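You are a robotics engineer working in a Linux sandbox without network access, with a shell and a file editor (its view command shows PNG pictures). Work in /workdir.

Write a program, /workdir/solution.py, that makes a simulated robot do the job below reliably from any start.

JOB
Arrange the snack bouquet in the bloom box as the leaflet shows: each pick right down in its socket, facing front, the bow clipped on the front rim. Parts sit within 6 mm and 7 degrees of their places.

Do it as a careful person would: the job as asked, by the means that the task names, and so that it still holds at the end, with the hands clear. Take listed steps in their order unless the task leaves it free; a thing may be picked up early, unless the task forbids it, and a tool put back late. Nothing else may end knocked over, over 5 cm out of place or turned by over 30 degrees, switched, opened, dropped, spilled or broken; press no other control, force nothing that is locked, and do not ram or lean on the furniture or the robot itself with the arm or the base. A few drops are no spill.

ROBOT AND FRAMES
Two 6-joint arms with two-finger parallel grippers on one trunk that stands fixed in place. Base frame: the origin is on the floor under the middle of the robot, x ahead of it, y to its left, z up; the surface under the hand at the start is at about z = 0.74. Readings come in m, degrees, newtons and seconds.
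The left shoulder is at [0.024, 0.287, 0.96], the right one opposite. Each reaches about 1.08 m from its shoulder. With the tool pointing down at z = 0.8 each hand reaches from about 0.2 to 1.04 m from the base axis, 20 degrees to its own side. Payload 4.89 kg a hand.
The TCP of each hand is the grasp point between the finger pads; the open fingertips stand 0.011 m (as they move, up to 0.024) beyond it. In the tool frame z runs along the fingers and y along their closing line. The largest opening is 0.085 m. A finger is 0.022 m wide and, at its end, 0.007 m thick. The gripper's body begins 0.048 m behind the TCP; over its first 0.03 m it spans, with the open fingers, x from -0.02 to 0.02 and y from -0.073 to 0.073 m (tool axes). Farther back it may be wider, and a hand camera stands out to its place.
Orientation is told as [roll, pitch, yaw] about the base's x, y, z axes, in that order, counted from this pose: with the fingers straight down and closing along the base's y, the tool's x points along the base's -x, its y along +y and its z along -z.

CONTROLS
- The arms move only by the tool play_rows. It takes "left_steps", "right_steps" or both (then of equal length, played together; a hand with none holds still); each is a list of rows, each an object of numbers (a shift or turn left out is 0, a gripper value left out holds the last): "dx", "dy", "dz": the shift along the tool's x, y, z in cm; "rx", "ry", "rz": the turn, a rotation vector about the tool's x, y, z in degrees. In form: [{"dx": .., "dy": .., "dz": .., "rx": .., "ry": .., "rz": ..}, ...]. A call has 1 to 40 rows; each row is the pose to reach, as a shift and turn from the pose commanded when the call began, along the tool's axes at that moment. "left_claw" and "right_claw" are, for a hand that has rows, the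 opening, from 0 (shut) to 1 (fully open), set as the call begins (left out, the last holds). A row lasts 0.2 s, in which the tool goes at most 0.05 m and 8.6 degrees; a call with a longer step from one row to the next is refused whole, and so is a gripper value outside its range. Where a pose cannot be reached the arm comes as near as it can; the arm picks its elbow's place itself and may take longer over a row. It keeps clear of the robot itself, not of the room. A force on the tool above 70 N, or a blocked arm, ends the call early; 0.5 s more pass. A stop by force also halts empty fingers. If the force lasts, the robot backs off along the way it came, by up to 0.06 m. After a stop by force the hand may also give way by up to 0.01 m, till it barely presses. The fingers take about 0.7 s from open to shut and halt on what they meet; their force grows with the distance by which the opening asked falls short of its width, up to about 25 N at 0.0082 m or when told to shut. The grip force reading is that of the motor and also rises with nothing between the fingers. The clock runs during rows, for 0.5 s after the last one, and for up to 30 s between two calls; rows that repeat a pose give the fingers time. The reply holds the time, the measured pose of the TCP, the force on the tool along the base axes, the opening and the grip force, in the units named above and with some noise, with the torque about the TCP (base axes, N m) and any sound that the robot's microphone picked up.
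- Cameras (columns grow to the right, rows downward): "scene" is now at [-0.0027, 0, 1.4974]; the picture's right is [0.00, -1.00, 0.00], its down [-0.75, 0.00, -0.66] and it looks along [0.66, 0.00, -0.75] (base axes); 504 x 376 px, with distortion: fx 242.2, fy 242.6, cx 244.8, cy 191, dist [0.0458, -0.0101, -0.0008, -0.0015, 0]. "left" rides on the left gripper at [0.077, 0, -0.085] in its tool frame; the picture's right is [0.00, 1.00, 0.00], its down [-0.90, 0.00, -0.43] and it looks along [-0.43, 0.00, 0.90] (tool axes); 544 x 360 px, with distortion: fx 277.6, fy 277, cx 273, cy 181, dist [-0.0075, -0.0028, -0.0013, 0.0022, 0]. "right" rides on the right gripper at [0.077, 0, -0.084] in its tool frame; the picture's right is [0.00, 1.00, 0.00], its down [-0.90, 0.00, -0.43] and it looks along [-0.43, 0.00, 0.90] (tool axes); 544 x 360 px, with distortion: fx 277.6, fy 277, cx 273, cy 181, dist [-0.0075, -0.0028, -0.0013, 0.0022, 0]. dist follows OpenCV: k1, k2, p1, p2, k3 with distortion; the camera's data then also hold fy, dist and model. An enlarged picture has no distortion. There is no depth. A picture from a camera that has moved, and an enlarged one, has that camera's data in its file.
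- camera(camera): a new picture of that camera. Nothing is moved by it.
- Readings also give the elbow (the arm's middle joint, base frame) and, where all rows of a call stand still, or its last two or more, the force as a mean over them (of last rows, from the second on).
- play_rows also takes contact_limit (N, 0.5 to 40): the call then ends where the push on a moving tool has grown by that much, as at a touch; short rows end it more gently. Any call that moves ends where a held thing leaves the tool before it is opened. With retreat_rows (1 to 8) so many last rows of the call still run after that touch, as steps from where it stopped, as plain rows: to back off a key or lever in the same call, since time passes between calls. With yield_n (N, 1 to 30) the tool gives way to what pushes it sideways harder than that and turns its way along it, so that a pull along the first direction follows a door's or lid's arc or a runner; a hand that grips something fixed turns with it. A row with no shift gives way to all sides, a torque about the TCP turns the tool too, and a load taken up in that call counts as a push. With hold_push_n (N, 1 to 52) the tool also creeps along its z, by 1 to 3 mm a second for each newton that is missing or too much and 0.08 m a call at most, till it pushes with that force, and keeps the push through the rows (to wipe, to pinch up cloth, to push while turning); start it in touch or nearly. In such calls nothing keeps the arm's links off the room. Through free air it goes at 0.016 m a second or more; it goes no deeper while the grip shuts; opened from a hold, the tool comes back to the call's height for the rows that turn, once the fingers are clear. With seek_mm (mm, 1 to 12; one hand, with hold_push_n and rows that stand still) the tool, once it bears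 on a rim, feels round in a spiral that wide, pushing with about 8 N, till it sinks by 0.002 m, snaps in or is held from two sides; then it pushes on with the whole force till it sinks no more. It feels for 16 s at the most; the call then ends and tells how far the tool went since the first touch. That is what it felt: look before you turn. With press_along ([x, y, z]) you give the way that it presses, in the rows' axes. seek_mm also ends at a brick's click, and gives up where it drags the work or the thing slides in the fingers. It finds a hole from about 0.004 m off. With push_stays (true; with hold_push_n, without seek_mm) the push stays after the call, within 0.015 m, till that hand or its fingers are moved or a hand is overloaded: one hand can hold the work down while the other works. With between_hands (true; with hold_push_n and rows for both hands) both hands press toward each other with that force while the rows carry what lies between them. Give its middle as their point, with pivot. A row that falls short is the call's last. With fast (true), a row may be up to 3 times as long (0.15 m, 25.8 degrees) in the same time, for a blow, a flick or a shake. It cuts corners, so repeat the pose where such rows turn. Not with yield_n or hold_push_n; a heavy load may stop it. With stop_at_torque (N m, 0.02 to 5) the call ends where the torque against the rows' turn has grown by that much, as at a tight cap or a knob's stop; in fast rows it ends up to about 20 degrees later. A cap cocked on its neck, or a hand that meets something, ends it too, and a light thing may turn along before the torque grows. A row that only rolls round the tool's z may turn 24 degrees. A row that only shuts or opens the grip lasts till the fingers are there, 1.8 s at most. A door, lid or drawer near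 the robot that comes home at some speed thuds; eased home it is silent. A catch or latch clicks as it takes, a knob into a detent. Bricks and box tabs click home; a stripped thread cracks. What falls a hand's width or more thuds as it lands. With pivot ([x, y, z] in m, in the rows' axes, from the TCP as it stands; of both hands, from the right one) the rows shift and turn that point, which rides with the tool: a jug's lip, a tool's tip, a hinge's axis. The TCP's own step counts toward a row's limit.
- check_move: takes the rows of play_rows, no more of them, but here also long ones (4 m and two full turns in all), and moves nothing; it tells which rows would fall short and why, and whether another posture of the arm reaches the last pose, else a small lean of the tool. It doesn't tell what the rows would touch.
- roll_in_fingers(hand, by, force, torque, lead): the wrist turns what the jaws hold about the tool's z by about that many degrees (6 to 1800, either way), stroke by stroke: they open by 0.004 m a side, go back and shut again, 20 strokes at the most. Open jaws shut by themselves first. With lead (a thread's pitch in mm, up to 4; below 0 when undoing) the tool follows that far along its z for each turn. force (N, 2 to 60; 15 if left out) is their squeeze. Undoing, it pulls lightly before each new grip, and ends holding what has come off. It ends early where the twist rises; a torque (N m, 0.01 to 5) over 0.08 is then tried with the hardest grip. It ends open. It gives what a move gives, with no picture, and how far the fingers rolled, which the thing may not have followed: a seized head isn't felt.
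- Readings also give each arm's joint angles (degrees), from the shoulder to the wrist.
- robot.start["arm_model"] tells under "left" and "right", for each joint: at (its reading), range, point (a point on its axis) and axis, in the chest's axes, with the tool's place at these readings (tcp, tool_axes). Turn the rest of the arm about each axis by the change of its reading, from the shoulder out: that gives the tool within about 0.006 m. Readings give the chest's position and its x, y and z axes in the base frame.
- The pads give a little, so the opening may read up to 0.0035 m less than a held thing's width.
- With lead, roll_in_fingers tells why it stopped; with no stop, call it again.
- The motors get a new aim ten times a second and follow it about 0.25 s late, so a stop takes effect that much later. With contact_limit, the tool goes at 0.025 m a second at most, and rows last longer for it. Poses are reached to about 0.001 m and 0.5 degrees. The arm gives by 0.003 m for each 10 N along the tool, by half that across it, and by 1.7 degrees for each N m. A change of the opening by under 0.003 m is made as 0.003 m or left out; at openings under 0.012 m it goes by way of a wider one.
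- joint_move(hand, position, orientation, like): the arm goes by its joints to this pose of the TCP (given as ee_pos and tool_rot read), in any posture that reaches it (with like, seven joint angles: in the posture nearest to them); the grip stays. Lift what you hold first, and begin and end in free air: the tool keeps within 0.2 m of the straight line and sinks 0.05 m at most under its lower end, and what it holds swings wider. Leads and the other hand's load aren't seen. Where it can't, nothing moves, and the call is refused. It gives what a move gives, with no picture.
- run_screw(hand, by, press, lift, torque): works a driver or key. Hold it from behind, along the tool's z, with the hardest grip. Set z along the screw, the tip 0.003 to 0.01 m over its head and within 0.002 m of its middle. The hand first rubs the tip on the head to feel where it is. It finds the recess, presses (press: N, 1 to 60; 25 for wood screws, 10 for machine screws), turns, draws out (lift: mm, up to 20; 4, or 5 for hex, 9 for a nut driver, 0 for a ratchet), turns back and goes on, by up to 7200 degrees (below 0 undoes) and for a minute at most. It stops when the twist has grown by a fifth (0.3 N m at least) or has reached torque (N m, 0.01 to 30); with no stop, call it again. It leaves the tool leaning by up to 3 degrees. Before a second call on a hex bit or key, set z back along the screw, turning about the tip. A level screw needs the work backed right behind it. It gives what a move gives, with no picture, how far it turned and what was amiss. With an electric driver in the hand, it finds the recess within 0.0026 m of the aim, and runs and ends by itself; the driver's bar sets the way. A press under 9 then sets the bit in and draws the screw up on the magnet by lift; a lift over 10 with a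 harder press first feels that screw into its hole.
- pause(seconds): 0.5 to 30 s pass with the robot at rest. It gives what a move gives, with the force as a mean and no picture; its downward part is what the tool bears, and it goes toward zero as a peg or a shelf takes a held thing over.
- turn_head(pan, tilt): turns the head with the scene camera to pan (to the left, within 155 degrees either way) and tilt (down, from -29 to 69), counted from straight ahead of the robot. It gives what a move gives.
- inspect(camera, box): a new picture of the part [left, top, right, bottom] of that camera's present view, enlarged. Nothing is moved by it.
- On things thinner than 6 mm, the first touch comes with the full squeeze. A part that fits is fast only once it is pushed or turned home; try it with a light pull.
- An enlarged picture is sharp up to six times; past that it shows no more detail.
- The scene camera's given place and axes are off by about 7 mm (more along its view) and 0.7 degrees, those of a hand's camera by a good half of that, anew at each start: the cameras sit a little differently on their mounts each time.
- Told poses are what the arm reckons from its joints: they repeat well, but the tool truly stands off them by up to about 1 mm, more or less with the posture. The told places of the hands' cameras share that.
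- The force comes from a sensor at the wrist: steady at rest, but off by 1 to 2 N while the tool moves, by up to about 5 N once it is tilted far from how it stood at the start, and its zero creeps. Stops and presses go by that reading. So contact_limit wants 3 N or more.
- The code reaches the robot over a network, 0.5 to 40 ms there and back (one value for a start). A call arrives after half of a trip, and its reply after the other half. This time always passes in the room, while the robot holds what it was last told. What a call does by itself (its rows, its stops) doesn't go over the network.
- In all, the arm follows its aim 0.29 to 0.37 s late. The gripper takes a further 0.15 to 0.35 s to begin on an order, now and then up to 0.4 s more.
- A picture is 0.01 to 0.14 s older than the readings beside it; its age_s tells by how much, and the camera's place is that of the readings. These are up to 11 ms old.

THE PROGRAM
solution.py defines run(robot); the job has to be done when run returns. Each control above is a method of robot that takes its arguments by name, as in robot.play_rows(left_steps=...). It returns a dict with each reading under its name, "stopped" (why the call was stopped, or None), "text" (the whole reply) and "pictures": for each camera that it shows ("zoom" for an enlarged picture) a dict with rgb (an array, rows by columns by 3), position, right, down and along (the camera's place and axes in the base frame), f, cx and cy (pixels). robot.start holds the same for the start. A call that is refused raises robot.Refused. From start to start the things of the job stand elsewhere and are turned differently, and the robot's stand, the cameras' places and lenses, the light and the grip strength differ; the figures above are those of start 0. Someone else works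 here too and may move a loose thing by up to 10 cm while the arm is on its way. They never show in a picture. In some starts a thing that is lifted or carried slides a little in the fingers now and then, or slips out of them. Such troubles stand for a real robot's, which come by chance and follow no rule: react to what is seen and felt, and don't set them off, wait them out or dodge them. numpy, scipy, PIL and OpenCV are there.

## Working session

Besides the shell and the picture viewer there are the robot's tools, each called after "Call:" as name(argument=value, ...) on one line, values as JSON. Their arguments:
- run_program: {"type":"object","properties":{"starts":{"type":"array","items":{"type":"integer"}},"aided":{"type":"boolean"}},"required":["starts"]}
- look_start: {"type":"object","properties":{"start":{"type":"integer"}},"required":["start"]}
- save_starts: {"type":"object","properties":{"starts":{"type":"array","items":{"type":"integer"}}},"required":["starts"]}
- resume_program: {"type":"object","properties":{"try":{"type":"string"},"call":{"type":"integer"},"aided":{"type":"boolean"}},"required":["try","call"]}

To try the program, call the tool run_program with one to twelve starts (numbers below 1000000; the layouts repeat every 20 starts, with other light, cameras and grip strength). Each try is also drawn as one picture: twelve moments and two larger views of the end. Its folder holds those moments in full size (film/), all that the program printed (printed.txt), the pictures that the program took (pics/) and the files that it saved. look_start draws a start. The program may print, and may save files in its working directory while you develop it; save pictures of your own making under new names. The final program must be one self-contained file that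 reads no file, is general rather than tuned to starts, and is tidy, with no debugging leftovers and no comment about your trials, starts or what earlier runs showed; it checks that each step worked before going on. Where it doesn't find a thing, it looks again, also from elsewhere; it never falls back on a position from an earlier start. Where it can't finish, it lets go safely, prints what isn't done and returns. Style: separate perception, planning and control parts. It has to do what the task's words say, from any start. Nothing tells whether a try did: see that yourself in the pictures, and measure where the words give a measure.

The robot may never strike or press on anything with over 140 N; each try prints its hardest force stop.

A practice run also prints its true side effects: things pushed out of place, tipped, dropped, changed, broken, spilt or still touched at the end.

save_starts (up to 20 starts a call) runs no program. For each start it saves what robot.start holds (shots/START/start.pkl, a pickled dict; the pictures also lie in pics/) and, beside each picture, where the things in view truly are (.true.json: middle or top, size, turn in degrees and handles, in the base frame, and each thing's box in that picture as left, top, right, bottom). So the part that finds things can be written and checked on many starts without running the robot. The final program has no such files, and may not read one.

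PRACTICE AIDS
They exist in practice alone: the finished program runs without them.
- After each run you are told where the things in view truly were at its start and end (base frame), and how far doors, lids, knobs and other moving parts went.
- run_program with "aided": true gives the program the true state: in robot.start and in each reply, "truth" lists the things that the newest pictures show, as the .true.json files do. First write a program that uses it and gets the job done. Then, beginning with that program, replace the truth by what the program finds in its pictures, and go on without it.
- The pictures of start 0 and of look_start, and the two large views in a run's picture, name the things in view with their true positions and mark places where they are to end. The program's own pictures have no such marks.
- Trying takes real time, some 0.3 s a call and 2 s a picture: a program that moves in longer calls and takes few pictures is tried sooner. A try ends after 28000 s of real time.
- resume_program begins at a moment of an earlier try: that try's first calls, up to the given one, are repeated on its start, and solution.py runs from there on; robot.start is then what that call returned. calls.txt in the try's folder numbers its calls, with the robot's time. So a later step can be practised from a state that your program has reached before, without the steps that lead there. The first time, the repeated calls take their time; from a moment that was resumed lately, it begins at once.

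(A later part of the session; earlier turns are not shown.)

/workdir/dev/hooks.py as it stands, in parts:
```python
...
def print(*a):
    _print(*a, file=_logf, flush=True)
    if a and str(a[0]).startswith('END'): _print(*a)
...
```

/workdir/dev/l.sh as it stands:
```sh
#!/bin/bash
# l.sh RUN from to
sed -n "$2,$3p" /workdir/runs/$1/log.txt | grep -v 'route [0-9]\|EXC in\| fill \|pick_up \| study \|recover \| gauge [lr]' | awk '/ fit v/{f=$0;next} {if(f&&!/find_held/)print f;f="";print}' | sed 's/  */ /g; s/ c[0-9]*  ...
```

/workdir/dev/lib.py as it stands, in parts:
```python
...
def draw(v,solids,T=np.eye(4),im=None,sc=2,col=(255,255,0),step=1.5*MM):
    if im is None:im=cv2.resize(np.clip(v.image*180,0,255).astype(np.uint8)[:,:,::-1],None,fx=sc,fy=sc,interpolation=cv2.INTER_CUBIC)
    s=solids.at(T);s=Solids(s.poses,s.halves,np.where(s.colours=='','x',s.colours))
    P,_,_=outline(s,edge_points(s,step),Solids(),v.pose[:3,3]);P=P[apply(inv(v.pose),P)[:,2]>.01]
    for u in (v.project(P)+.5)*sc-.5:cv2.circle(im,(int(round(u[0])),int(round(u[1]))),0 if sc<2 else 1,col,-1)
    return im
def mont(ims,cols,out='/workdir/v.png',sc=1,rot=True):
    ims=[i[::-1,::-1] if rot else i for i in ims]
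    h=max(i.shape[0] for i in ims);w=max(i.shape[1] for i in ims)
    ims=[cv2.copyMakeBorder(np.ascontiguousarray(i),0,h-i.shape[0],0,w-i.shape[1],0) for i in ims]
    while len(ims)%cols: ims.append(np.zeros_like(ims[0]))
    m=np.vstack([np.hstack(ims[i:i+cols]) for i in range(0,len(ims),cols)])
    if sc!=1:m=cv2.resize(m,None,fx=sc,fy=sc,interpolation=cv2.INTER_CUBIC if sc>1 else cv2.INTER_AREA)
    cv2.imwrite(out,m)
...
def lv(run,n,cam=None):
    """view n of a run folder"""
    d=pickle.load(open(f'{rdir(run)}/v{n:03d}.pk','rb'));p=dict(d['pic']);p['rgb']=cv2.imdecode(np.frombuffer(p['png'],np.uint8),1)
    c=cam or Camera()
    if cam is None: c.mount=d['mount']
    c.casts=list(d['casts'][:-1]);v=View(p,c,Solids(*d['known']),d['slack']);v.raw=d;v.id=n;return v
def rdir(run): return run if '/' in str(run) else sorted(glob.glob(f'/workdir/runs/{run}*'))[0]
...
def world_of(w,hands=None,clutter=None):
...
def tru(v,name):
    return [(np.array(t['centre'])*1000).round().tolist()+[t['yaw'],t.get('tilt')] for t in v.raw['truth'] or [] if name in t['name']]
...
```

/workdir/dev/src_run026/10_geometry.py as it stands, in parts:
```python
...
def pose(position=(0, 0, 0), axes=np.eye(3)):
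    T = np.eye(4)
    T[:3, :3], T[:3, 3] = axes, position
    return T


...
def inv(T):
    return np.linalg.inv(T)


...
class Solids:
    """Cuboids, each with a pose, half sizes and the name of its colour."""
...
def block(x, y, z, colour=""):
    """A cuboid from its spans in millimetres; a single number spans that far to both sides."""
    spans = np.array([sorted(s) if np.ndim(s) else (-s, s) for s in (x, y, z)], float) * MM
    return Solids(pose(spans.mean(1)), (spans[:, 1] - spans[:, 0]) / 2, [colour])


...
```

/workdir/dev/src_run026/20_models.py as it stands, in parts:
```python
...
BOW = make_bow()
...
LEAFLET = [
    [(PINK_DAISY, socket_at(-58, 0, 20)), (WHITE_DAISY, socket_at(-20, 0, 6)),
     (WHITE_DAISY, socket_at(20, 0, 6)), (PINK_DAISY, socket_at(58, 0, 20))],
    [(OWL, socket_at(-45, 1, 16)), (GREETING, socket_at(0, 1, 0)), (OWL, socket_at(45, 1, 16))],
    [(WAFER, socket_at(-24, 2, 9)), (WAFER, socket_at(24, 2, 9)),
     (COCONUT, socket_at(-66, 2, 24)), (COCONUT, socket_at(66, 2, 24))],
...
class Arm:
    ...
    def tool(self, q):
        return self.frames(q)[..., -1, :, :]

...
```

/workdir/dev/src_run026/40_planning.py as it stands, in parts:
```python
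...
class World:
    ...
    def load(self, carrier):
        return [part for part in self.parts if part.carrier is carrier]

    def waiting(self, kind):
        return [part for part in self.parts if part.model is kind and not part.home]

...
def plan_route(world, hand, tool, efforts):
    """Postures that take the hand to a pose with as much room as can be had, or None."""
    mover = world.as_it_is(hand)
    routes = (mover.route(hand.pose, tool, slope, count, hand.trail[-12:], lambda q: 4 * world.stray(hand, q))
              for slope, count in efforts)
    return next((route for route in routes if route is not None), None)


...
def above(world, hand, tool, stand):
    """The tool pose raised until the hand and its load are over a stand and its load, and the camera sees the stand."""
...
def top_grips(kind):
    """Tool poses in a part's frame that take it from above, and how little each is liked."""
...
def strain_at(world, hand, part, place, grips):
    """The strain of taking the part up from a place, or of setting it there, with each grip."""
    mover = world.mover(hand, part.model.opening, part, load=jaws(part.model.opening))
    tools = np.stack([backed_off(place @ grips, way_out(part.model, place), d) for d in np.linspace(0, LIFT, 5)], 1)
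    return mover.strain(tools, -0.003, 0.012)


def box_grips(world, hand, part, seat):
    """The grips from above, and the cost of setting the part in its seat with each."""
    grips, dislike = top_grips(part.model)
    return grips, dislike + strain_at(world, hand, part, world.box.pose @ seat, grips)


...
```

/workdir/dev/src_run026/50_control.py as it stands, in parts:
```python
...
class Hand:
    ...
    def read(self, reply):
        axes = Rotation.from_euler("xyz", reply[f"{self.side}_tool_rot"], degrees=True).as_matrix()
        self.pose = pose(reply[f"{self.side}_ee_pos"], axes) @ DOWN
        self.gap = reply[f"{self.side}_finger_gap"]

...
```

```bash
cd /workdir && dev/l.sh 026_start24 24 130 130; echo ======; dev/l.sh 026_start33 18 62
```

```text
 153 set_in right pink daisy
 156 DROP pink daisy <[ 621. -157. 872.] -91>
 158 SOUND thud
Trouble: injected drop.
 160 closed right 0.0 25.3 [0.3, 0.4, -0.7]
 160 lose pink daisy
 160 hunt pink daisy
 172 find_loose v28-30 pink daisy -> (<[ 743. -197. 770.] -144> 0.317) 
 194 find_loose v31-33 pink daisy -> (<[ 742. -197. 770.] -147> 0.432) 
 194 fit v31-33 -> Fit([ 743.06 -196.41 768.95] -146.1 sh 0.81 n 246) 
 212 find_loose v34-36 pink daisy -> (<[ 744. -198. 766.] -146> 0.435) 
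 212 fit v34-36 -> Fit([ 742.84 -196.45 769.08] -146.1 sh 0.82 n 241) 
 212 plan_rescue pink daisy -> 
 212 plan_drag pink daisy -> 
Trouble: no way to pick up the pink daisy where it lies.
 212 take right pink daisy
 223 fit v37-37 -> Fit([ 706.9 -187.02 740. ] -90.6 sh 0.97 n 65) 
 235 closed right 0.0 25.8 [-0.3, 0.1, 0.5]
 242 fit v38-38 -> Fit([ 706.57 -186.89 740. ] -90.5 sh 0.97 n 64) 
 242 lose pink daisy
Trouble: the fingers did not close on the pink daisy.
 257 find_loose v39-41 pink daisy -> (<[ 743. -195. 769.] -145> 0.459) 
 257 fit v39-41 -> Fit([ 742.78 -196.25 769.24] -146.2 sh 0.83 n 258) 
 257 plan_rescue pink daisy -> (right <[-1. 16. 33.] -88> 0.008 0.022) 
 257 pinch pink daisy right
 266 presence v42-42 pink daisy -> 1.000 
 274 closed right 4.1000000000000005 28.3 [0.6, 0.3, 0.4]
 278 hand_over right pink daisy
 304 find_held v43-45 pink daisy -> <[543. -87. 862.] -180> 
 304 gauge moved [ 1.72 -0.89 1.41] [-1.19 -1.64 2.05] gap 4.1000000000000005
 324 closed left 14.4 31.7 [1.1, 5.4, -3.1]
Trouble: the fingers did not close on the pink daisy.
 331 closed right 4.1000000000000005 27.5 [0.3, 0.8, 0.3]
 331 hand_over right pink daisy
 353 find_held v46-48 pink daisy -> <[545. -90. 861.] -180> 
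 353 gauge moved [ 0.3 0.08 -1.57] [-0.29 0.66 -0.16] gap 4.1000000000000005
 373 closed left 14.8 31.9 [1.1, 3.4, -0.9]
Trouble: the fingers did not close on the pink daisy.
 380 closed right 4.1000000000000005 28.1 [0.9, 1.4, 0.2]
 380 hand_over right pink daisy
Trouble: no way to pass the pink daisy from hand to hand.
 382 closed right 4.1000000000000005 28.1 [0.5, 1.4, 0.6]
 382 hand_over right pink daisy
Trouble: no way to pass the pink daisy from hand to hand.
 383 closed right 4.1000000000000005 28.2 [0.5, 1.3, 0.4]
 383 lay_down right pink daisy
 383 route None 0.15 0.0s [ 13.7 -54.71]
 383 route None 0.1 0.0s [ 13.7 -54.71]
 401 lose pink daisy
 406 take right white daisy
 411 fit v49-49 -> Fit([ 706.55 -185.64 740. ] -90.7 sh 0.88 n 196) 
 423 closed right 7.8 31.6 [1.5, 0.2, 0.7]
 426 set_in right white daisy
 445 find_held v50-52 white daisy -> <[510. 35. 800.] -30> 
 445 gauge moved [ 0.19 -0.78 0.56] [0.31 0.19 0.29] gap 7.8
 460 fit v54-54 -> Fit([746.52 78.53 740. ] -84.9 sh 0.85 n 435) 
 466 force [ 0.1 0.5 -0.4]
 474 force [0.7 0.7 3. ]
 479 touch, left [ 0.04 -0.05 9.85] F [1.9, 0.6, 2.0] gap 0.0078
 484 take right white daisy
 490 fit v55-55 -> Fit([ 707.98 -185.96 740. ] -90.8 sh 0.94 n 174) 
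 501 closed right 7.8 32.1 [2.0, 0.6, 0.9]
 505 set_in right white daisy
======
 136 find_stand v24-26 snack rack -> (<[615. 153. 740.] -85> 0.119) 
 136 fit v24-26 -> Fit([618.54 156.15 740. ] -84.6 sh 0.93 n 285) 
 136 take right pink daisy
 146 fit v27-27 -> Fit([ 745.8 -347.79 740. ] -85.0 sh 0.91 n 96) 
 158 closed right 0.0 31.5 [-0.1, -0.1, 0.5]
 165 fit v28-28 -> Fit([ 745.8 -347.71 740. ] -85.2 sh 0.92 n 116) 
 165 lose pink daisy
Trouble: the fingers did not close on the pink daisy.
 165 take right pink daisy
 174 fit v29-29 -> Fit([ 746.2 -347.39 740. ] -85.2 sh 0.89 n 164) 
 186 closed right 7.1000000000000005 38.4 [2.4, 0.2, 2.8]
 190 set_in right pink daisy
 214 find_held v30-32 pink daisy -> <[ 547. -211. 800.] 121> 
 214 gauge moved [-0.88 -1.88 0.11] [-0.33 0.07 0.74] gap 7.1000000000000005
 232 fit v34-34 -> Fit([643.78 -97.78 740. ] 106.6 sh 0.91 n 474) 
 239 force [ 0.8 1.5 -1.3]
 246 force [2. 0.3 1.7]
 251 touch, left [-4.86 -0.12 7.83] F [1.5, -0.2, 0.9] gap 0.0071
 257 take right white daisy
 263 fit v35-35 -> Fit([ 746.23 -347.35 740. ] -85.4 sh 0.92 n 203) 
 275 closed right 7.1000000000000005 39.0 [0.6, 0.2, -0.2]
 278 set_in right white daisy
```

```bash
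cd /workdir && grep -n -A16 'def grasp' dev/src_run025/50_control.py | tail -9; grep -n -A16 'def grasp' dev/src_run020/50_control.py | tail -9; for d in runs/02[056]*; do awk '/hand_over .* daisy/{h=1} h&&/closed/{printf "%.1f ",$5; h=0}' $d/log.txt; done; echo; dev/l.sh 026_start24 300 345 130
```

```text
419-        hand.fingers(0)
420-        if not max(width - 0.008, EMPTY) < hand.gap < width + 0.006:
421-            raise Trouble(f"the fingers did not close on the {part.model.name}")
422-        part.pass_to(hand)
423-        part.misses, part.pinched = 0, pinched
424-
425-    def take(self, hand, part, grip):
426-        """Take a part by its head, and draw it out of where it stands or leans."""
427-        stand, kind, axis = part.carrier, part.model, way_out(part.model, part.pose)
377-        if not max(width - 0.008, EMPTY) < hand.gap < width + 0.006:
378-            raise Trouble(f"the fingers did not close on the {part.model.name}")
379-        part.pass_to(hand)
380-
381-    def take(self, hand, part, grip):
382-        """Draw a part out of its rack."""
383-        rack, kind = part.carrier, part.model
384-        hand.fingers(FULL_GAP)
385-        self.hover(hand, backed_off(part.pose @ grip, UP, LIFT), rack)
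3.2 10.8 10.1 10.1 11.5 10.1 11.6 9.1 10.0 0.0 4.1 4.1 4.1 4.1 4.1 0.0 4.1 4.1 10.0 11.2 11.2 10.0 9.6 9.6 10.1 0.0 8.0 10.1 0.0 9.7 10.4 19.8 4.6 11.0 10.3 4.6 14.1 4.6 14.1 4.6 14.1 4.6 14.4 4.6 13.7 4.6 14.1 4.6 4.6 10.6 10.0 11.2 13.7 6.8 0.0 4.1 4.1 4.1 4.1 8.3 10.3 10.8 0.0 7.6 14.4 4.1 14.8 4.1 4.1 4.1 14.8 4.1 14.1 4.1 4.1 4.1 14.8 4.1 14.1 4.1 4.1 4.1 13.3 4.1 14.1 4.1 4.1 4.1 14.4 4.1 11.8 12.6 8.8 9.7 9.7 8.3 11.2 10.8 10.8 11.5 11.2 8.0 10.8 9.9 10.8 
 1208 find_loose v112-114 pink daisy -> (<[554. 118. 743.] -13> 0.474) 
 1208 fit v112-114 -> Fit([553.01 117.14 742.56] -10.4 sh 0.78 n 269) 
 1227 find_loose v115-117 pink daisy -> (<[551. 116. 742.] -9> 0.480) 
 1227 fit v115-117 -> Fit([552.95 116.97 742.63] -10.2 sh 0.80 n 269) 
 1227 plan_rescue pink daisy -> (left <[ 5. 14. 32.] -131> 0.008 0.022) 
 1227 pinch pink daisy left
 1239 presence v118-118 pink daisy -> 1.000 
 1247 closed left 4.1000000000000005 28.1 [-0.1, -0.2, 0.6]
 1251 hand_over left pink daisy
 1270 find_held v119-121 pink daisy -> <[543. 20. 861.] -10> 
 1270 gauge moved [-2.02 -0.02 -0.49] [ 0.08 -0.26 -13.91] gap 4.1000000000000005
 1285 closed right 14.4 31.7 [-5.2, 0.6, 2.6]
Trouble: the fingers did not close on the pink daisy.
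 1293 closed left 4.1000000000000005 27.9 [0.8, -0.5, 0.2]
 1293 hand_over left pink daisy
 1312 find_held v122-124 pink daisy -> <[517. 12. 862.] 24> 
 1312 gauge moved [ 0.29 1.09 -0.04] [ 0.27 0.31 -8.51] gap 4.1000000000000005
 1327 closed right 11.799999999999999 31.7 [3.0, 1.8, 0.7]
 1340 set_in right pink daisy
 1359 find_held v125-127 pink daisy -> <[547. 0. 799.] 31> 
 1359 gauge moved [ 2.8 -1.83 -0.57] [ 0.08 -1.1 0.23] gap 7.8
 1379 fit v129-129 -> Fit([747.42 78.3 740. ] -84.8 sh 0.84 n 313) 
 1386 force [ 1. -0.5 -0.4]
 1393 force [0.2 1. 3.6]
 1398 touch, left [-0.08 0.04 8.8 ] F [0.7, -0.1, 2.3] gap 0.0078
```

```bash
cd /workdir && for x in 24:532 43:275 43:441 43:532 47:360 49:375 51:398 51:448 54:252 28:551; do s=${x%:*}; n=${x#*:}; echo "== $x"; dev/l.sh 026_start$s $((n-11)) $((n+13)) 100 | grep -v 'fit v\|find_held\|set_in\|take '; done
```

```text
== 24:532
 2161 gauge moved [-0.71 -0.91 -0.78] [-0.34 -0.37 0.01] gap 14.1
 2186 force [ 0.3 -0.3 0.2]
 2189 touch, left [ 3. -0.29 13.08] F [0.3, 0.6, 1.3] gap 0.0141
Trouble: the coconut did not go into its seat.
 2195 closed left 14.1 31.7 [-0.3, 0.0, -0.8]
== 43:275
 1164 gauge moved [-0.61 1.24 -1.02] [0.35 0.19 0.16] gap 1.1
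 1191 force [-0.9 -0.5 0.8]
 1198 force [-0.5 -1. 0.5]
 1203 force [-0.5 -1.1 0.5]
 1206 force [-0.9 -1. 0.4]
Trouble: the owl did not go into its seat.
 1213 closed right 1.1 24.3 [-0.6, -0.2, 0.3]
== 43:441
 1773 gauge moved [-0.3 -3.3 -3.24] [-1.94 -0.01 -0.5 ] gap 11.2
 1802 force [ 0. 0.6 -0.4]
 1805 touch, left [ 5.32 1.31 15.19] F [-0.1, 2.0, 1.5] gap 0.0108
Trouble: the coconut did not go into its seat.
 1811 closed right 10.8 31.7 [0.1, 0.2, -0.5]
 1824 route None 0.15 1.0s [30. 30.]
== 43:532
 2246 gauge moved [-2.39 1.69 1.47] [ 0.31 -0.12 -0.45] gap 1.1
 2270 force [-1.5 -0.3 1. ]
 2273 touch, left [-1.84 0.1 12.93] F [-1.3, -0.2, 2.7] gap 0.0011
Trouble: the money did not go into its seat.
 2279 closed left 1.1 24.7 [-1.5, -0.7, 0.4]
== 47:360
 1479 gauge moved [-0.15 0.47 -1.05] [-0.42 0.19 0.47] gap 10.8
 1502 force [-1.2 -0.1 -1. ]
 1506 touch, left [-1.79 -0.55 15.19] F [-0.6, -0.7, 1.0] gap 0.0108
Trouble: the coconut did not go into its seat.
 1511 closed left 10.8 45.2 [-0.6, 0.6, -1.5]
== 49:375
 1556 gauge moved [0.33 0.95 0.9 ] [ 0.09 -0.23 -0.84] gap 1.2
 1581 force [ 2.1 0.5 -1.3]
 1585 touch, left [ 4.76 -0.57 13.6 ] F [2.2, 0.9, 0.1] gap 0.0012
Trouble: the money did not go into its seat.
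 1591 closed right 1.2 21.5 [1.4, 0.3, -1.2]
== 51:398
 1624 gauge moved [-0.9 1.31 0.26] [0.27 0.74 1.23] gap 13.6
 1649 force [ 0.5 -0.1 0.7]
 1652 touch, left [ 1.5 -0.19 13.88] F [0.6, -0.3, 2.5] gap 0.014
Trouble: the coconut did not go into its seat.
 1657 closed right 14.0 23.8 [-0.4, 0.2, 0.9]
== 51:448
 1782 gauge moved [1.74 0.7 2.21] [0.03 0.22 0.65] gap 1.2
 1805 force [-0.8 -0.7 -0.1]
 1809 touch, left [-1.04 0.17 10.65] F [-1.3, -0.2, 3.6] gap 0.0012
Trouble: the money did not go into its seat.
 1815 closed left 1.2 16.9 [-0.3, -0.8, 0.0]
== 54:252
 1063 gauge moved [-0.94 -0.37 -0.12] [-0.12 0.42 0.07] gap 10.9
 1092 force [-0.8 -0.3 -0.6]
 1096 touch, left [ 0.57 0.24 12.58] F [-0.5, -0.2, 2.7] gap 0.0109
Trouble: the wafer did not go into its seat.
 1102 closed left 10.9 41.9 [-0.4, -0.3, -1.3]
== 28:551
 2304 force [-0.4 1. -0.3]
 2310 force [-6.5 -4.2 20. ]
 2313 force [-4. -0.2 7.7]
 2316 force [-3.3 1.3 1.2]
 2319 force [-3. 1.5 -1.1]
 2322 force [-0.1 0.9 0.5]
 2325 force [-0.6 0.9 0.5]
 2328 force [-0.3 1.4 0.9]
Trouble: the bow did not go into its seat.
 2335 closed right 56.800000000000004 30.2 [-0.2, 0.9, 0.1]
```

```bash
cd /workdir && for r in 019 020 025 026; do echo $r $(cat runs/$r*/log.txt | grep -c ' set_in [lr]') $(cat runs/$r*/log.txt | grep '^Trouble.*did not go into' | awk '{print $3}' | sort | uniq -c); done; for x in 24:532 47:360 49:375 51:398 51:448 54:252 43:532; do s=${x%:*}; n=${x#*:}; echo "== $x"; sed -n "$((n-11)),$((n+12))p" runs/026_start$s/log.txt | grep 'gauge moved\|fit v.*740\. \|set_in [lr]' | sed 's/  */ /g; s/ c[0-9]* / /'| cut -c1-100; done
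```

```text
019 0
020 181 1 bow 2 money 7 owl 2 pink 2 wafer 9 white
025 191 2 coconut 3 money 1 pink 1 white
026 184 1 bow 4 coconut 3 money 2 owl 1 wafer
== 24:532
 2161 gauge moved [-0.71 -0.91 -0.78] [-0.34 -0.37 0.01] gap 14.1
 2172 fit v197-197 -> Fit([746. 78.15 740. ] -84.2 sh 0.71 n 170) 
 2179 fit v198-198 -> Fit([745.87 77.91 740. ] -84.1 sh 0.76 n 152) 
 2195 set_in left coconut
== 47:360
 1479 gauge moved [-0.15 0.47 -1.05] [-0.42 0.19 0.47] gap 10.8
 1489 fit v143-143 -> Fit([623.54 84.21 740. ] -76.3 sh 0.71 n 209) 
 1496 fit v144-144 -> Fit([623.76 84.39 740. ] -76.4 sh 0.83 n 192) 
 1511 set_in left coconut
== 49:375
 1556 gauge moved [0.33 0.95 0.9 ] [ 0.09 -0.23 -0.84] gap 1.2
 1569 fit v151-151 -> Fit([690.75 -77.42 740. ] -137.2 sh 0.80 n 262) 
 1574 fit v152-152 -> Fit([690.46 -77.56 740. ] -137.0 sh 0.84 n 100) 
 1591 set_in right money
== 51:398
 1624 gauge moved [-0.9 1.31 0.26] [0.27 0.74 1.23] gap 13.6
 1636 fit v161-161 -> Fit([602.42 -62.76 740. ] -37.8 sh 0.91 n 180) 
 1642 fit v162-162 -> Fit([602.42 -63.47 740. ] -37.7 sh 0.77 n 163) 
 1657 set_in right coconut
== 51:448
 1782 gauge moved [1.74 0.7 2.21] [0.03 0.22 0.65] gap 1.2
 1794 fit v176-176 -> Fit([602.19 -63.35 740. ] -37.7 sh 0.76 n 276) 
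 1798 fit v177-177 -> Fit([602.2 -63.41 740. ] -37.7 sh 0.78 n 190) 
 1815 set_in left money
== 54:252
 1063 gauge moved [-0.94 -0.37 -0.12] [-0.12 0.42 0.07] gap 10.9
 1081 fit v104-104 -> Fit([630.18 49.53 740. ] 65.9 sh 0.83 n 315) 
 1085 fit v105-105 -> Fit([630.01 49.45 740. ] 65.9 sh 0.79 n 301) 
 1102 set_in left wafer
== 43:532
 2246 gauge moved [-2.39 1.69 1.47] [ 0.31 -0.12 -0.45] gap 1.1
 2257 fit v210-210 -> Fit([666.39 -49.35 740. ] -116.2 sh 0.72 n 184) 
 2263 fit v211-211 -> Fit([666.31 -49.69 740. ] -116.2 sh 0.68 n 158) 
 2279 set_in left money
```

```bash
cd /workdir && dev/l.sh 026_start56 228 262 110; echo ...; dev/l.sh 026_start56 340 392 110; echo ...; dev/l.sh 026_start56 535 610 110
```

```text
 958 force [-1.1 0.1 3.9]
 963 touch, left [ 0.5 -0.11 10.61] F [-1.3, 0.3, 1.5] gap 0.0108
 966 touch, left [ 0.34 -0.3 10.63] F [-1.6, -0.1, 1.9] gap 0.0108
 971 take left wafer
 977 fit v97-97 -> Fit([621.23 237.43 740. ] -81.7 sh 0.82 n 121) 
 989 closed left 10.8 41.3 [-1.2, -0.3, -0.6]
 992 set_in left wafer
 992 route None 0.15 0.6s [29.2 30. ]
 992 route None 0.1 2.8s [29.2 30. ]
 1017 find_held v98-100 wafer -> <[441. -70. 799.] -150> 
 1017 gauge moved [0.95 0.31 0.04] [-0.36 -0.31 -0.14] gap 10.8
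 1037 fit v102-102 -> Fit([581.63 36.58 740. ] -17.7 sh 0.83 n 314) 
 1043 force [-0.7 -1.3 -0.7]
 1051 force [-0.2 -1.7 -0.8]
 1055 force [-0.3 -1.8 3.2]
 1058 force [-0.5 -1. -1.2]
 1061 touch, left [-0.06 -0.19 17.54] F [-0.5, -1.4, 0.9] gap 0.0072
 1063 touch, left [-0.37 0.35 17.2 ] F [-0.2, -1.3, 0.9] gap 0.0072
 1067 touch, left [-0.11 0.13 16.64] F [0.0, -2.1, 1.4] gap 0.0072
 1073 take left coconut
 1078 fit v103-103 -> Fit([621.73 237.81 740. ] -81.7 sh 0.82 n 180) 
 1090 closed left 0.0 30.2 [-1.0, -0.7, -0.4]
...
 1466 find_loose v139-141 wafer -> (<[650. 197. 751.] 96> 0.013) 
 1491 find_loose v142-144 wafer -> (<[678. -98. 903.] 16> 0.033) 
 1508 find_loose v145-147 wafer -> (<[889. -52. 896.] -111> 0.154) 
 1533 find_loose v148-150 wafer -> (<[886. -54. 899.] -105> 0.153) 
 1533 fit v148-150 -> Fit([882.08 -52.63 895.17] -104.1 sh 0.67 n 259) 
 1549 find_loose v151-153 wafer -> (<[885. -55. 906.] -102> 0.191) 
 1549 fit v151-153 -> Fit([886.36 -53.53 902.59] -100.4 sh 0.57 n 261) 
 1549 plan_rescue wafer -> 
 1549 plan_drag wafer -> (right <[814. -41. 829.] -60>) 
 1549 drag wafer right
 1557 closed right 0.0 22.9 [-0.2, 0.3, 0.6]
 1569 touch, left [ 0.38 15.19 34.69] F [1.7, -0.4, 3.6] gap 0.0
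 1594 find_loose v154-156 wafer -> (<[882. -52. 890.] -106> 0.201) 
 1594 fit v154-156 -> Fit([880.19 -51.93 890.18] -104.6 sh 0.84 n 261) 
 1594 plan_rescue wafer -> 
 1594 plan_drag wafer -> (left <[803. -38. 819.] 30>) 
 1594 drag wafer left
 1611 closed left 0.0 33.2 [-1.3, -0.1, -0.4]
 1611 route None 0.15 0.9s [30. 13.04]
 1611 route None 0.1 2.8s [30. 13.04]
 1616 route None 0.1 2.1s [30. 13.04]
 1634 touch, left [-15.01 -1.37 32.45] F [-2.2, 1.2, 1.1] gap 0.0
 1669 find_loose v157-159 wafer -> (<[884. -52. 889.] -106> 0.201) 
 1669 fit v157-159 -> Fit([881.46 -51.99 889.68] -104.9 sh 0.90 n 261) 
 1669 plan_rescue wafer -> 
 1669 plan_drag wafer -> (left <[806. -40. 817.] -150>) 
 1669 drag wafer left
 1693 touch, left [15.68 -0.79 34.07] F [-2.4, 1.1, 0.7] gap 0.0
Trouble: no way to pick up the wafer where it lies.
 1730 find_loose v160-162 wafer -> (<[890. -53. 897.] -100> 0.185) 
 1730 fit v160-162 -> Fit([887.35 -53.44 895.26] -102.5 sh 0.62 n 262) 
 1730 plan_rescue wafer -> [3s]
 1730 plan_drag wafer -> (left <[811. -40. 823.] 30>) 
 1730 drag wafer left
 1760 touch, left [-15.26 -0.21 32.36] F [-2.8, 1.3, 1.1] gap 0.0
 1797 find_loose v163-165 wafer -> (<[891. -53. 895.] -99> 0.180) 
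...
 2386 find_held v209-211 bow -> <[440. 139. 801.] -89> 
 2386 gauge moved [ 0.56 -0.05 1.52] [0.89 6.66 0.55] gap 56.300000000000004
 2398 STOP stopped in row 5 (right hand): the held thing left the tool; the commanded pose is now the measured
 2398 SOUND thud
Trouble: stopped in row 5 (right hand): the held thing left the tool; the commanded pose is now the measured o
 2400 closed right 0.0 26.6 [2.0, -0.9, -0.3]
 2400 lose bow
 2400 hunt bow
 2420 find_bow v212-214 -> (<[ 380. -144. 770.] -161> 0.137) 
 2443 find_bow v215-217 -> (<[ 395. -146. 799.] 88> 0.157) 
 2466 find_bow v218-220 -> (<[ 394. -148. 755.] 109> 0.578) 
 2483 find_bow v221-223 -> (<[ 394. -149. 756.] 108> 0.578) 
 2499 find_bow v224-226 -> (<[ 394. -148. 755.] 108> 0.580) 
 2499 plan_rescue bow -> (left <[-0. 23. -8.] -70> 0.018 0.032) 
 2499 pinch bow left
 2519 presence v227-227 bow -> 1.000 
 2527 closed left 18.0 40.7 [-1.0, -1.1, -1.3]
 2531 hand_over left bow
 2554 closed right 56.9 40.4 [-0.4, 5.0, 4.8]
 2567 set_in right bow
 2581 find_held v228-230 bow -> <[372. 0. 910.] 26> 
 2581 gauge moved [ 0.56 -1.15 0.56] [ 2.55 -0.22 -4.31] gap 56.9
 2587 STOP stopped in row 5 (right hand): the held thing left the tool; the commanded pose is now the measured
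 2587 SOUND thud, thud
Trouble: stopped in row 5 (right hand): the held thing left the tool; the commanded pose is now the measured o
 2589 SOUND thud
 2589 closed right 0.0 32.2 [0.0, 0.7, 0.3]
 2589 lose bow
 2589 hunt bow
 2603 find_bow v231-233 -> (<[295. 93. 806.] 58> 0.001) 
 2630 find_bow v234-236 -> (<[748. -93. 828.] -170> 0.001) 
 2650 find_bow v237-239 -> (<[206. 98. 818.] -116> 0.001) 
 2665 find_bow v240-242 -> (<[ 692. -143. 858.] 52> 0.001) 
 2688 find_bow v243-245 -> (<[ 458. -391. 842.] -21> 0.017) 
 2708 find_bow v246-248 -> (<[253. 365. 872.] -6> 0.001) 
 2726 find_bow v249-251 -> (<[532. 376. 843.] -10> 0.002) 
 2749 find_bow v252-254 -> (<[883. 104. 810.] -49> 0.149) 
 2773 find_bow v255-257 -> (<[803. -45. 775.] -98> 0.001) 
 2792 find_bow v258-260 -> (<[876. 78. 808.] 35> 0.150) 
 2810 find_bow v261-263 -> (<[ 526. -468. 870.] 9> 0.029) 
 2831 find_bow v264-266 -> (<[ 704. -459. 777.] -109> 0.158) 
 2848 find_bow v267-269 -> (<[ 676. -449. 796.] -139> 0.067) 
 2864 find_bow v270-272 -> (<[184. 445. 873.] 14> 0.001) 
 2881 find_bow v273-275 -> (<[422. 528. 811.] 36> 0.001) 
 2900 find_bow v276-278 -> (<[ 585. -460. 846.] 122> 0.089) 
 2919 find_bow v279-281 -> (<[586. 443. 855.] -78> 0.001) 
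the bow is nowhere to be seen
 2919 hunt bow
 2940 find_bow v282-284 -> (<[292. 88. 806.] 45> 0.001) 
 2965 find_bow v285-287 -> (<[751. -90. 835.] -151> 0.001) 
```

View /workdir/runs/026_start56/film.png

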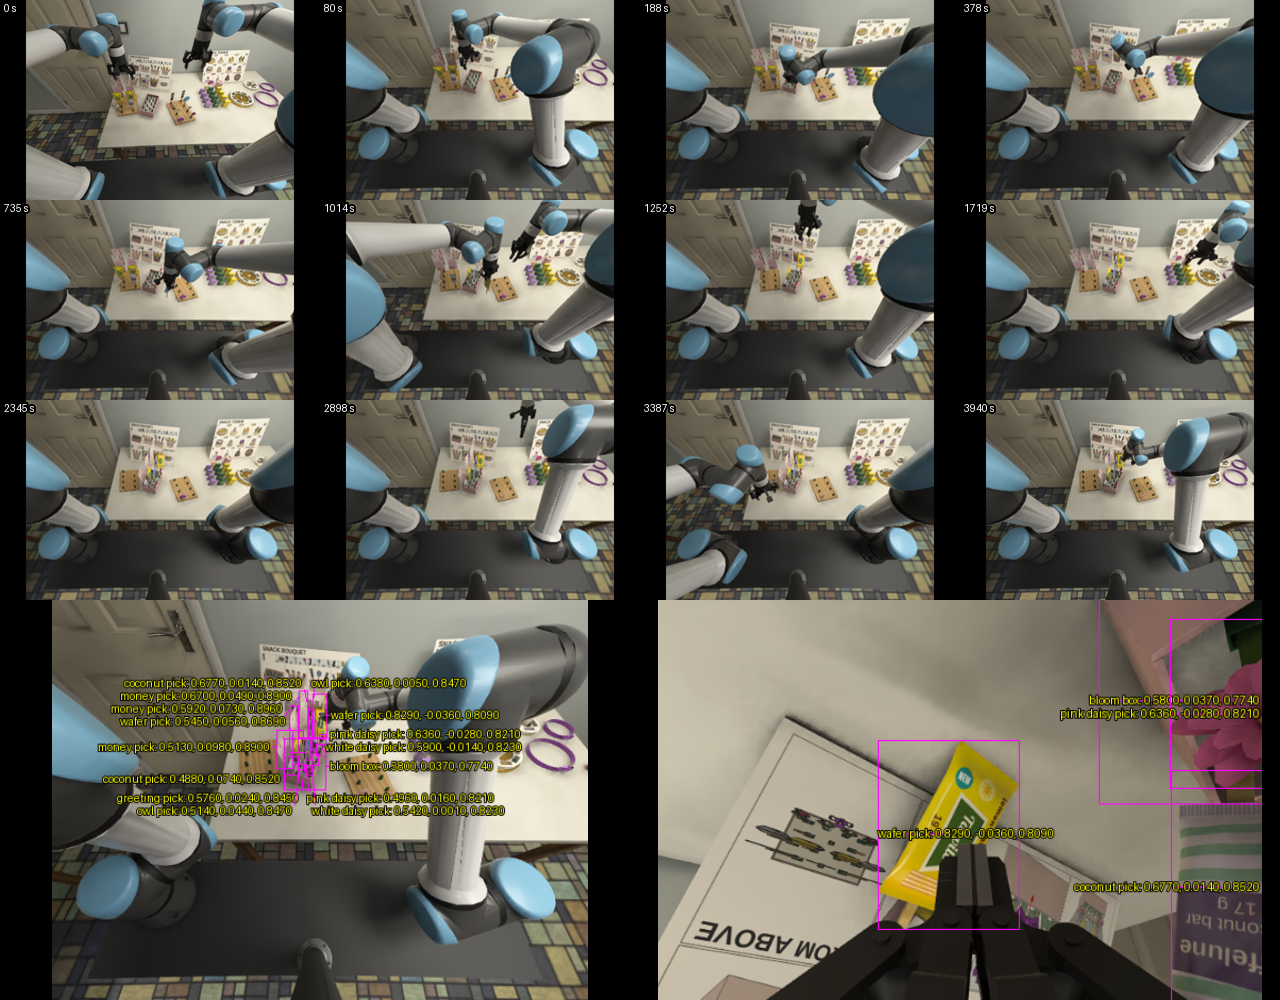

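```bash
cd /workdir && cat > /tmp/t.py <<'E'
exec(open('/workdir/dev/lib.py').read())
r='026_start56';last=None
for n in range(97,130):
    v=lv(r,n);t=tru(v,'wafer')
    if t!=last and t: print(n,int(v.raw['t']),v.raw['cam'],t,{k:round(h[1]*1000,1) for k,h in v.raw['hands'].items()})
    last=t or last
mont([draw(lv(r,n),Solids()+block(1,1,1),sc=1) if 0 else np.clip(lv(r,n).image*180,0,255).astype(np.uint8)[:,:,::-1] for n in (98,100,101,102)],2)
E
python3 /tmp/t.py; sed -n 244,300p runs/026_start56/log.txt | grep -i 'sound\|STOP'; grep -n -i 'sound' runs/026_start56/log.txt | head
```

```text
97 976 left [[547.0, 55.0, 870.0, -18.0, 9], [590.0, 184.0, 848.0, -82.0, 2]] {'left': 85.1, 'right': 23.9}
98 1011 right [[547.0, 55.0, 870.0, -18.0, 9], [438.0, -66.0, 892.0, -150.0, 0]] {'left': 10.8, 'right': 23.9}
101 1032 left [[547.0, 55.0, 870.0, -18.0, 9], [588.0, 72.0, 1067.0, -18.0, 9]] {'left': 6.8, 'right': 23.9}
102 1036 left [[547.0, 55.0, 870.0, -18.0, 9], [627.0, 32.0, 908.0, -18.0, 9]] {'left': 6.8, 'right': 23.9}
103 1077 left [[547.0, 55.0, 870.0, -18.0, 9], [825.0, -37.0, 817.0, 76.0, 146]] {'left': 85.1, 'right': 23.9}
111 1184 left [[546.0, 55.0, 869.0, -18.0, 9], [825.0, -37.0, 817.0, 76.0, 146]] {'left': 85.1, 'right': 23.9}
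422: 1932 c760    SOUND thud
541: 2398 c932    SOUND thud
578: 2587 c998    SOUND thud, thud
582: 2589 c999  SOUND thud
```

```bash
cd /workdir && for d in runs/02[056]*; do echo -n "$(basename $d): "; awk '/ (set_in|hand_over|lay_down|pinch|take) /{k=$3" "$4" "$5; g=0} /gauge moved/{g=1} /STOP.*held thing/{printf "[%s%s t%s r%s] ",k,(g?" g":""),$1,$7}' $d/log.txt | sed 's/set_in //g; s/right //g; s/left //g'; echo; done
```

```text
020_start20: 
020_start21: 
020_start22: [hand_over wafer g t2570 r8] 
020_start23: 
020_start27: [white g t288 r10] [money t2247 r8] [money g t2375 r8] [hand_over money t2629 r5] 
020_start29: 
020_start31: 
020_start34: [hand_over white g t509 r4] 
020_start36: [greeting t805 r13] 
020_start5: [white t236 r4] [coconut t1658 r6] 
025_start10: 
025_start12: 
025_start13: [hand_over pink g t649 r2] [bow g t1923 r3] 
025_start17: 
025_start18: [white t246 r10] [white t448 r7] [hand_over white t540 r10] [wafer t1332 r4] [wafer g t1629 r6] [money g t2118 r15] [money t2315 r11] [take money t2402 r11] [money t2801 r13] 
025_start19: 
025_start2: [coconut t1859 r4] [money t2518 r9] [bow g t2814 r5] 
025_start4: [pinch white daisy t1103 r4] [hand_over white g t1225 r2] 
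025_start6: [hand_over pink g t516 r4] 
025_start7: [hand_over pink t697 r21] [owl t932 r10] [owl t998 r1] 
026_start24: 
026_start28: [bow g t1795 r20] [EXC in t1798 r4] 
026_start33: 
026_start40: [wafer t1231 r10] [wafer t1419 r9] [money t2543 r8] 
026_start43: [white t260 r7] [white g t433 r10] [pinch bow t2847 r4] 
026_start47: 
026_start49: 
026_start51: [bow g t2163 r15] 
026_start54: 
026_start56: [bow g t2398 r5] [bow g t2587 r5] 
```

```bash
cd /workdir && for v in src_run020 src_run025 src_run026; do grep -h 'np.array(\[0, -.*\]) \* MM, 55\|options = \[(turn("y", roll) @ turn("x", lean)' -A1 dev/$v/*.py | cut -c1-150; echo; done; grep -h -B1 -A8 'set_in [a-z]* bow' runs/02[056]*/log.txt | grep 'closed\|gauge moved' | sed 's/  */ /g; s/ c[0-9]* / /; s/00000000*[0-9]*//'| cut -c1-90 | grep -v 'closed [a-z]* 0.0' | paste - - | cut -c1-150; dev/l.sh 026_start28 428 440;  dev/l.sh 026_start51 546 556
```

```text
           spots((-8, 8), (-2, 3), (-16, -8, 0)), ("clip", LOOPS), np.array([0, -4, -19]) * MM, 55 * MM, 72 * MM,
           (shift(0, -0.02, 0.021), shift(0, 0.0007, 0.02), shift(0, 0.0007, 0.004)))
--
        options = [(turn("y", roll) @ turn("x", lean) @ shift(y=-0.011) @ turn("z", 90), (lean / 45) ** 2 + abs(roll) / 9)
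                   for lean in range(0, 57, 7) for roll in range(-18, 19, 6)]

                np.array([0, -4, -19]) * MM, 55 * MM, 72 * MM,
                (shift(0, -0.02, 0.021), shift(0, 0.0007, 0.02), shift(0, 0.0007, 0.004)))
--
        options = [(turn("y", roll) @ turn("x", lean) @ shift(y=-0.011) @ turn("z", 90), (lean / 45) ** 2 + abs(roll) / 9)
                   for lean in range(0, 57, 7) for roll in range(-18, 19, 6)]

                np.array([0, -5.5, -19]) * MM, 55 * MM, 72 * MM,
                (shift(0, -0.02, 0.021), shift(0, 0.0007, 0.02), shift(0, 0.0007, 0.004)))
--
        options = [(turn("y", roll) @ turn("x", lean) @ shift(y=-0.011) @ turn("z", 90), ((lean - 25) / 30) ** 2 + abs(roll) / 9)
                   for lean in range(0, 57, 7) for roll in range(-18, 19, 6)]

 1702 closed right 56.8 22.8 [2.2, -0.6, 1.8]	 1723 gauge moved [-0.3 0.16 -0. ] [ 0.73 1.89 -1.57] gap 56.8
 3464 closed right 56.9 23.7 [0.4, -0.9, -0.4]	 3489 gauge moved [-0.09 0.55 0.08] [ 0.63 0.39 -1.48] gap 56.9
 2906 closed left 54.0 32.8 [0.8, -0.9, 0.2]	 2932 gauge moved [1.23 2.66 1.19] [ 1.52 -2.22 0.04] gap 54.0
 1856 closed right 56.9 40.8 [0.6, -2.2, 5.9]	 1875 gauge moved [-0.55 -0.36 0.06] [ 1.69 -0.09 0.57] gap 56.9
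 3069 closed right 56.9 36.8 [-1.5, -1.0, 0.9]	 3091 gauge moved [-0.11 0.51 -0.15] [ 0.45 1.07 -1. ] gap 56.9
 1812 closed right 56.8 40.1 [1.4, 0.6, 1.4]	 1830 gauge moved [-0.22 0.88 0.28] [1.05 1.19 0.04] gap 56.8
 1548 closed right 56.8 34.1 [0.0, -1.2, 0.6]	 1571 gauge moved [0.03 0.38 0.01] [ 1.56 0.64 -0.76] gap 56.8
 2150 closed right 57.0 28.3 [-1.4, 0.9, 4.9]	 2169 gauge moved [-0.37 0.91 0.12] [-2.42 0.35 0.49] gap 57.0
 2227 gauge moved [-0.03 -0.68 -0.01] [ 3.1 0.67 -0.89] gap 57.0	 2282 gauge moved [ 0.03 -0.18 0.38] [-0.57 -0.48 2.6 ] gap 57.0
 1973 closed right 56.7 29.0 [-0.7, 0.1, -1.3]	 1999 gauge moved [ 0.37 0.38 -0.28] [ 2.01 -0.61 0.27] gap 56.7
 2225 closed right 56.8 30.9 [-0.5, -0.4, -0.4]	 1690 closed right 57.0 30.2 [0.0, -1.5, -0.4]
 1842 closed left 56.3 25.5 [-2.4, 0.6, 2.4]	 1882 closed right 56.8 38.7 [0.3, -1.0, 0.0]
 1996 closed right 56.4 37.9 [-1.2, -2.6, 3.3]	 2253 closed left 56.4 38.2 [1.6, 1.3, 0.4]
 1706 closed left 56.8 26.8 [-0.7, 0.2, 1.9]	 2757 closed left 53.6 22.6 [2.5, 0.4, 1.4]
 2478 closed right 56.8 39.6 [0.6, 0.2, 0.6]	 2025 closed right 56.8 27.3 [1.0, 0.3, 0.9]
 2644 closed right 57.0 31.8 [1.0, 1.7, 0.7]	 1726 closed right 56.8 29.7 [-0.5, 1.6, 3.5]
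 1944 closed left 56.0 29.9 [-2.5, 5.1, 2.4]	 2256 closed right 56.8 29.9 [-3.7, -1.2, -0.1]
 1774 closed right 54.4 38.9 [0.4, 0.2, -0.5]	 1920 closed left 56.7 38.9 [-0.3, -0.7, -0.7]
 2800 closed right 56.8 31.3 [-2.9, 0.4, -0.8]	 2720 closed right 56.9 31.8 [-0.5, 0.1, -0.5]
 2921 closed right 56.9 31.5 [-1.4, -0.3, 1.7]	 1872 closed right 56.8 44.7 [-0.7, 1.3, 3.2]
 2014 closed right 56.4 43.3 [-0.3, -5.5, 1.7]	 1892 closed right 56.7 29.2 [1.9, 1.0, -0.8]
 2113 closed right 54.0 23.8 [-0.4, -2.0, -0.1]	 1968 closed right 56.8 41.0 [-0.6, -0.5, 1.3]
 2361 closed right 56.9 39.2 [1.6, -0.6, 2.5]	 2554 closed right 56.9 40.4 [-0.4, 5.0, 4.8]
 1779 force [-6.8 -3.3 19.4]
 1782 force [-4.8 -0.1 8.3]
 1785 force [-3.7 1.2 1.8]
 1788 force [-3.7 1.7 -0.5]
 1791 force [-3.2 1.4 -3.5]
 1795 STOP stopped in row 20 (right hand): the held thing left the tool; the commanded pose is now the measured one
Trouble: stopped in row 20 (right hand): the held thing left the tool; the commanded pose is now the measured one.
 1797 closed right 0.0 19.9 [-1.3, 1.6, 1.1]
 1797 lose bow
 1797 hunt bow
 2135 find_held v200-202 bow -> <[ 434. -136. 846.] -31> 
 2135 gauge moved [-7.53 0.39 5.97] [ -0.81 -29.47 -0.51] gap 53.6
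 2152 fit v204-204 -> Fit([602.58 -63.44 740. ] -37.8 sh 0.90 n 101) 
 2159 force [-3.5 -5.2 1.1]
 2163 STOP stopped in row 15 (right hand): the held thing left the tool; the commanded pose is now the measured one
Trouble: stopped in row 15 (right hand): the held thing left the tool; the commanded pose is now the measured one.
 2164 closed right 0.0 17.2 [-0.9, -2.4, 0.8]
 2164 lose bow
```

```bash
cd /workdir && sed -n '926,934p;993,1000p' runs/026_start56/calls.txt | cut -c1-260; cat > /tmp/t.py <<'E'
exec(open('/workdir/dev/lib.py').read())
def at_view(r,n):
    v=lv(r,n);e=pickle.load(open(rdir(r)+'/end.pk','rb'));return v,world_of(v.raw['world'],v.raw['hands'],e['clutter'])
seat=LEAFLET[-1][0][1]
for n in (211,230):
    v,W=at_view('026_start56',n);h=W.hands[1];p=W.load(h)[0];W.hands[0].pose=W.hands[0].home
    T=W.box.pose@seat@BOW.way_in[0]@inv(p.local);A=above(W,h,T,W.box);R=plan_route(W,h,A,[(0.15,120),(0.1,300)])
    print(n,h.pose[:3,3],A[:3,3],T[:3,3],inv(p.local)[:3,2]);print(R.round(),h.arm.tool(R)[:,:3,3]);print(h.arm.tool(np.linspace(R[0],R[1],6))[:,:3,3])
print(W.bare[:,:2].T)
v,W=at_view('026_start51',199);p=W.waiting(BOW)[0];g,d=top_grips(BOW)
for h in W.hands:
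    a=box_grips(W,h,p,seat)[1]-d;b=strain_at(W,h,p,p.pose,g);print(h.side);print(np.hstack([a.reshape(9,7,2).min(2),b.reshape(9,7,2).min(2)]).round(1))
E
python3 /tmp/t.py
```

```text
926 2385.7 s play_rows
927 2385.7 s inspect
928 2385.7 s inspect
929 2392.5 s play_rows
930 2394.4 s play_rows
931 2396.9 s play_rows
932 2398.5 s play_rows
933 2400.0 s play_rows
934 2405.7 s play_rows
993 2577.9 s inspect
994 2581.0 s play_rows
995 2581.0 s inspect
996 2581.0 s inspect
997 2585.8 s play_rows
998 2587.4 s play_rows
999 2588.9 s play_rows
1000 2591.2 s play_rows
211 [0.42 0.14 0.79] [ 0.55 -0.06  1.06] [ 0.55 -0.06  0.82] [-0.    0.47 -0.88]
[[ 54.  39. 105. 160. 112.  50.]
 [ 57.  33.  94. 143. 113.  53.]
 [ 57.  26.  88. 130. 113.  53.]
 [ 44.  11.  93. 134.  78.  48.]
 [ 14.   6. 105. 126.  67. -55.]] [[ 0.42  0.14  0.79]
 [ 0.41  0.19  0.89]
 [ 0.41  0.19  0.99]
 [ 0.41  0.17  1.12]
 [ 0.55 -0.06  1.06]]
[[0.42 0.14 0.79]
 [0.42 0.15 0.81]
 [0.42 0.16 0.83]
 [0.42 0.17 0.85]
 [0.42 0.18 0.87]
 [0.41 0.19 0.89]]
230 [ 0.38 -0.02  0.91] [ 0.55 -0.06  1.06] [ 0.55 -0.06  0.83] [-0.    0.36 -0.93]
[[ 26.   9. 120. 127.  69. -95.]
 [ 17.   7. 100. 120.  73. -54.]] [[ 0.38 -0.02  0.91]
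 [ 0.55 -0.06  1.06]]
[[ 0.38 -0.02  0.91]
 [ 0.42 -0.02  0.93]
 [ 0.46 -0.03  0.96]
 [ 0.49 -0.03  0.99]
 [ 0.52 -0.04  1.03]
 [ 0.55 -0.06  1.06]]
[[ 0.44  0.4   0.44  0.44  0.4   0.4   0.4   0.4   0.47  0.44  0.4   0.4   0.4   0.37  0.37  0.44]
 [-0.07  0.    0.18  0.14 -0.07 -0.04  0.04  0.07 -0.07  0.1   0.1   0.14  0.18 -0.04  0.    0.21]]
left
[[ inf  inf  inf  inf 10.3  9.8  9.8  0.8  0.8  0.9  inf  inf  inf  inf]
 [ inf  inf  inf  inf  inf  1.8  1.7  0.7  0.7  0.8  inf  inf  inf  inf]
 [ inf  inf  inf  inf  inf 20.8  8.6  0.6  0.6  0.7  inf  inf  inf  inf]
 [ inf  inf 16.6 11.3 11.4  1.   1.1  0.6  0.5  0.7  inf  inf  inf  inf]
 [ 1.   1.   1.   1.   1.   1.   1.   0.6  0.6  0.8  inf  inf  inf  inf]
 [ 1.1  1.   1.   1.   1.   1.   1.1 17.  15.4 13.5  inf  inf  inf  inf]
 [ 1.1  1.1  1.   1.   1.   1.1  1.1  inf  inf  inf  inf  inf  inf  inf]
 [ 1.2  1.2  1.1  1.1  1.1  1.2  1.2  inf  inf  inf  inf  inf  inf  inf]
 [ 1.3  1.3  1.3  1.3  1.3  1.3  1.3  inf  inf  inf  inf  inf  inf  inf]]
right
[[ 9.8  9.9  9.7  9.7  9.8  9.8  9.8  0.8  0.8  0.8  0.8  0.8  0.8  0.8]
 [ 1.7  1.7  1.6  1.6  1.6  1.7  1.7  0.7  0.7  0.6  0.6  0.6  0.7  0.7]
 [ 1.1  1.1  1.1  1.1  1.1  1.1  1.1  0.6  0.6  0.5  0.5  0.5  0.6  0.6]
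 [ 1.1  1.   1.   1.   1.   1.   1.1  0.6  0.5  0.5  0.5  0.5  0.5  0.6]
 [ 1.   1.   1.   1.   1.   1.   1.   0.6  0.5  0.5  0.5  0.5  0.5  0.6]
 [ 1.1  1.   1.   1.   1.   1.   1.1  inf  inf  0.6  0.6  0.6  0.6  0.9]
 [ inf  1.1  1.   1.   1.   1.1  1.1  inf  inf  inf  0.7  0.7  0.9  1.6]
 [ inf  inf  inf  1.1  1.1  1.2  1.2  inf  inf  inf  inf  inf  1.7  2.7]
 [ inf  inf  inf  inf  inf  1.3  1.3  inf  inf  inf  inf  inf  inf 11.4]]
```

```bash
cd /workdir && dev/l.sh 026_start51 474 484; dev/l.sh 026_start51 538 546; cat > /tmp/t.py <<'E'
exec(open('/workdir/dev/lib.py').read())
r='026_start51';last=None
for n in list(range(20,215)):
    d=pickle.load(open(f'{rdir(r)}/v{n:03d}.pk','rb'))
    class v: raw=d
    t=tru(v,'bow')
    if t!=last and t: print(n,int(d['t']),t)
    last=t or last
im=lambda r,n:np.clip(lv(r,n).image*180,0,255).astype(np.uint8)[:,:,::-1]
mont([im(r,n) for n in (199,200,202,204)]+[im('026_start56',n) for n in (209,210,211,230)],4,sc=.6)
E
python3 /tmp/t.py
```

```text
 1894 route None 0.1 2.5s [29.6 30. ]
 1899 route None 0.1 2.5s [29.6 30. ]
 1899 route None 0.05 4.5s [29.6 30. ]
 1899 route None 0.0 4.4s [29.6 30. ]
Trouble: no free way for the left hand.
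 1912 closed left 1.2 16.6 [-0.1, -0.2, -0.1]
 1912 set_in left money
 1912 route None 0.15 0.7s [29.6 30. ]
 2135 find_held v200-202 bow -> <[ 434. -136. 846.] -31> 
20 86 [[527.0, -376.0, 786.0, -64.0, 1]]
28 159 [[527.0, -375.0, 786.0, -64.0, 2]]
36 256 [[527.0, -375.0, 786.0, -63.0, 2]]
42 333 [[526.0, -377.0, 786.0, -63.0, 2]]
76 652 [[515.0, -369.0, 786.0, -62.0, 2]]
200 2130 [[437.0, -145.0, 832.0, -31.0, 32]]
203 2147 [[552.0, -127.0, 1070.0, -38.0, 3]]
204 2152 [[553.0, -126.0, 813.0, -38.0, 2]]
205 2178 [[574.0, -106.0, 807.0, -44.0, 29]]
```

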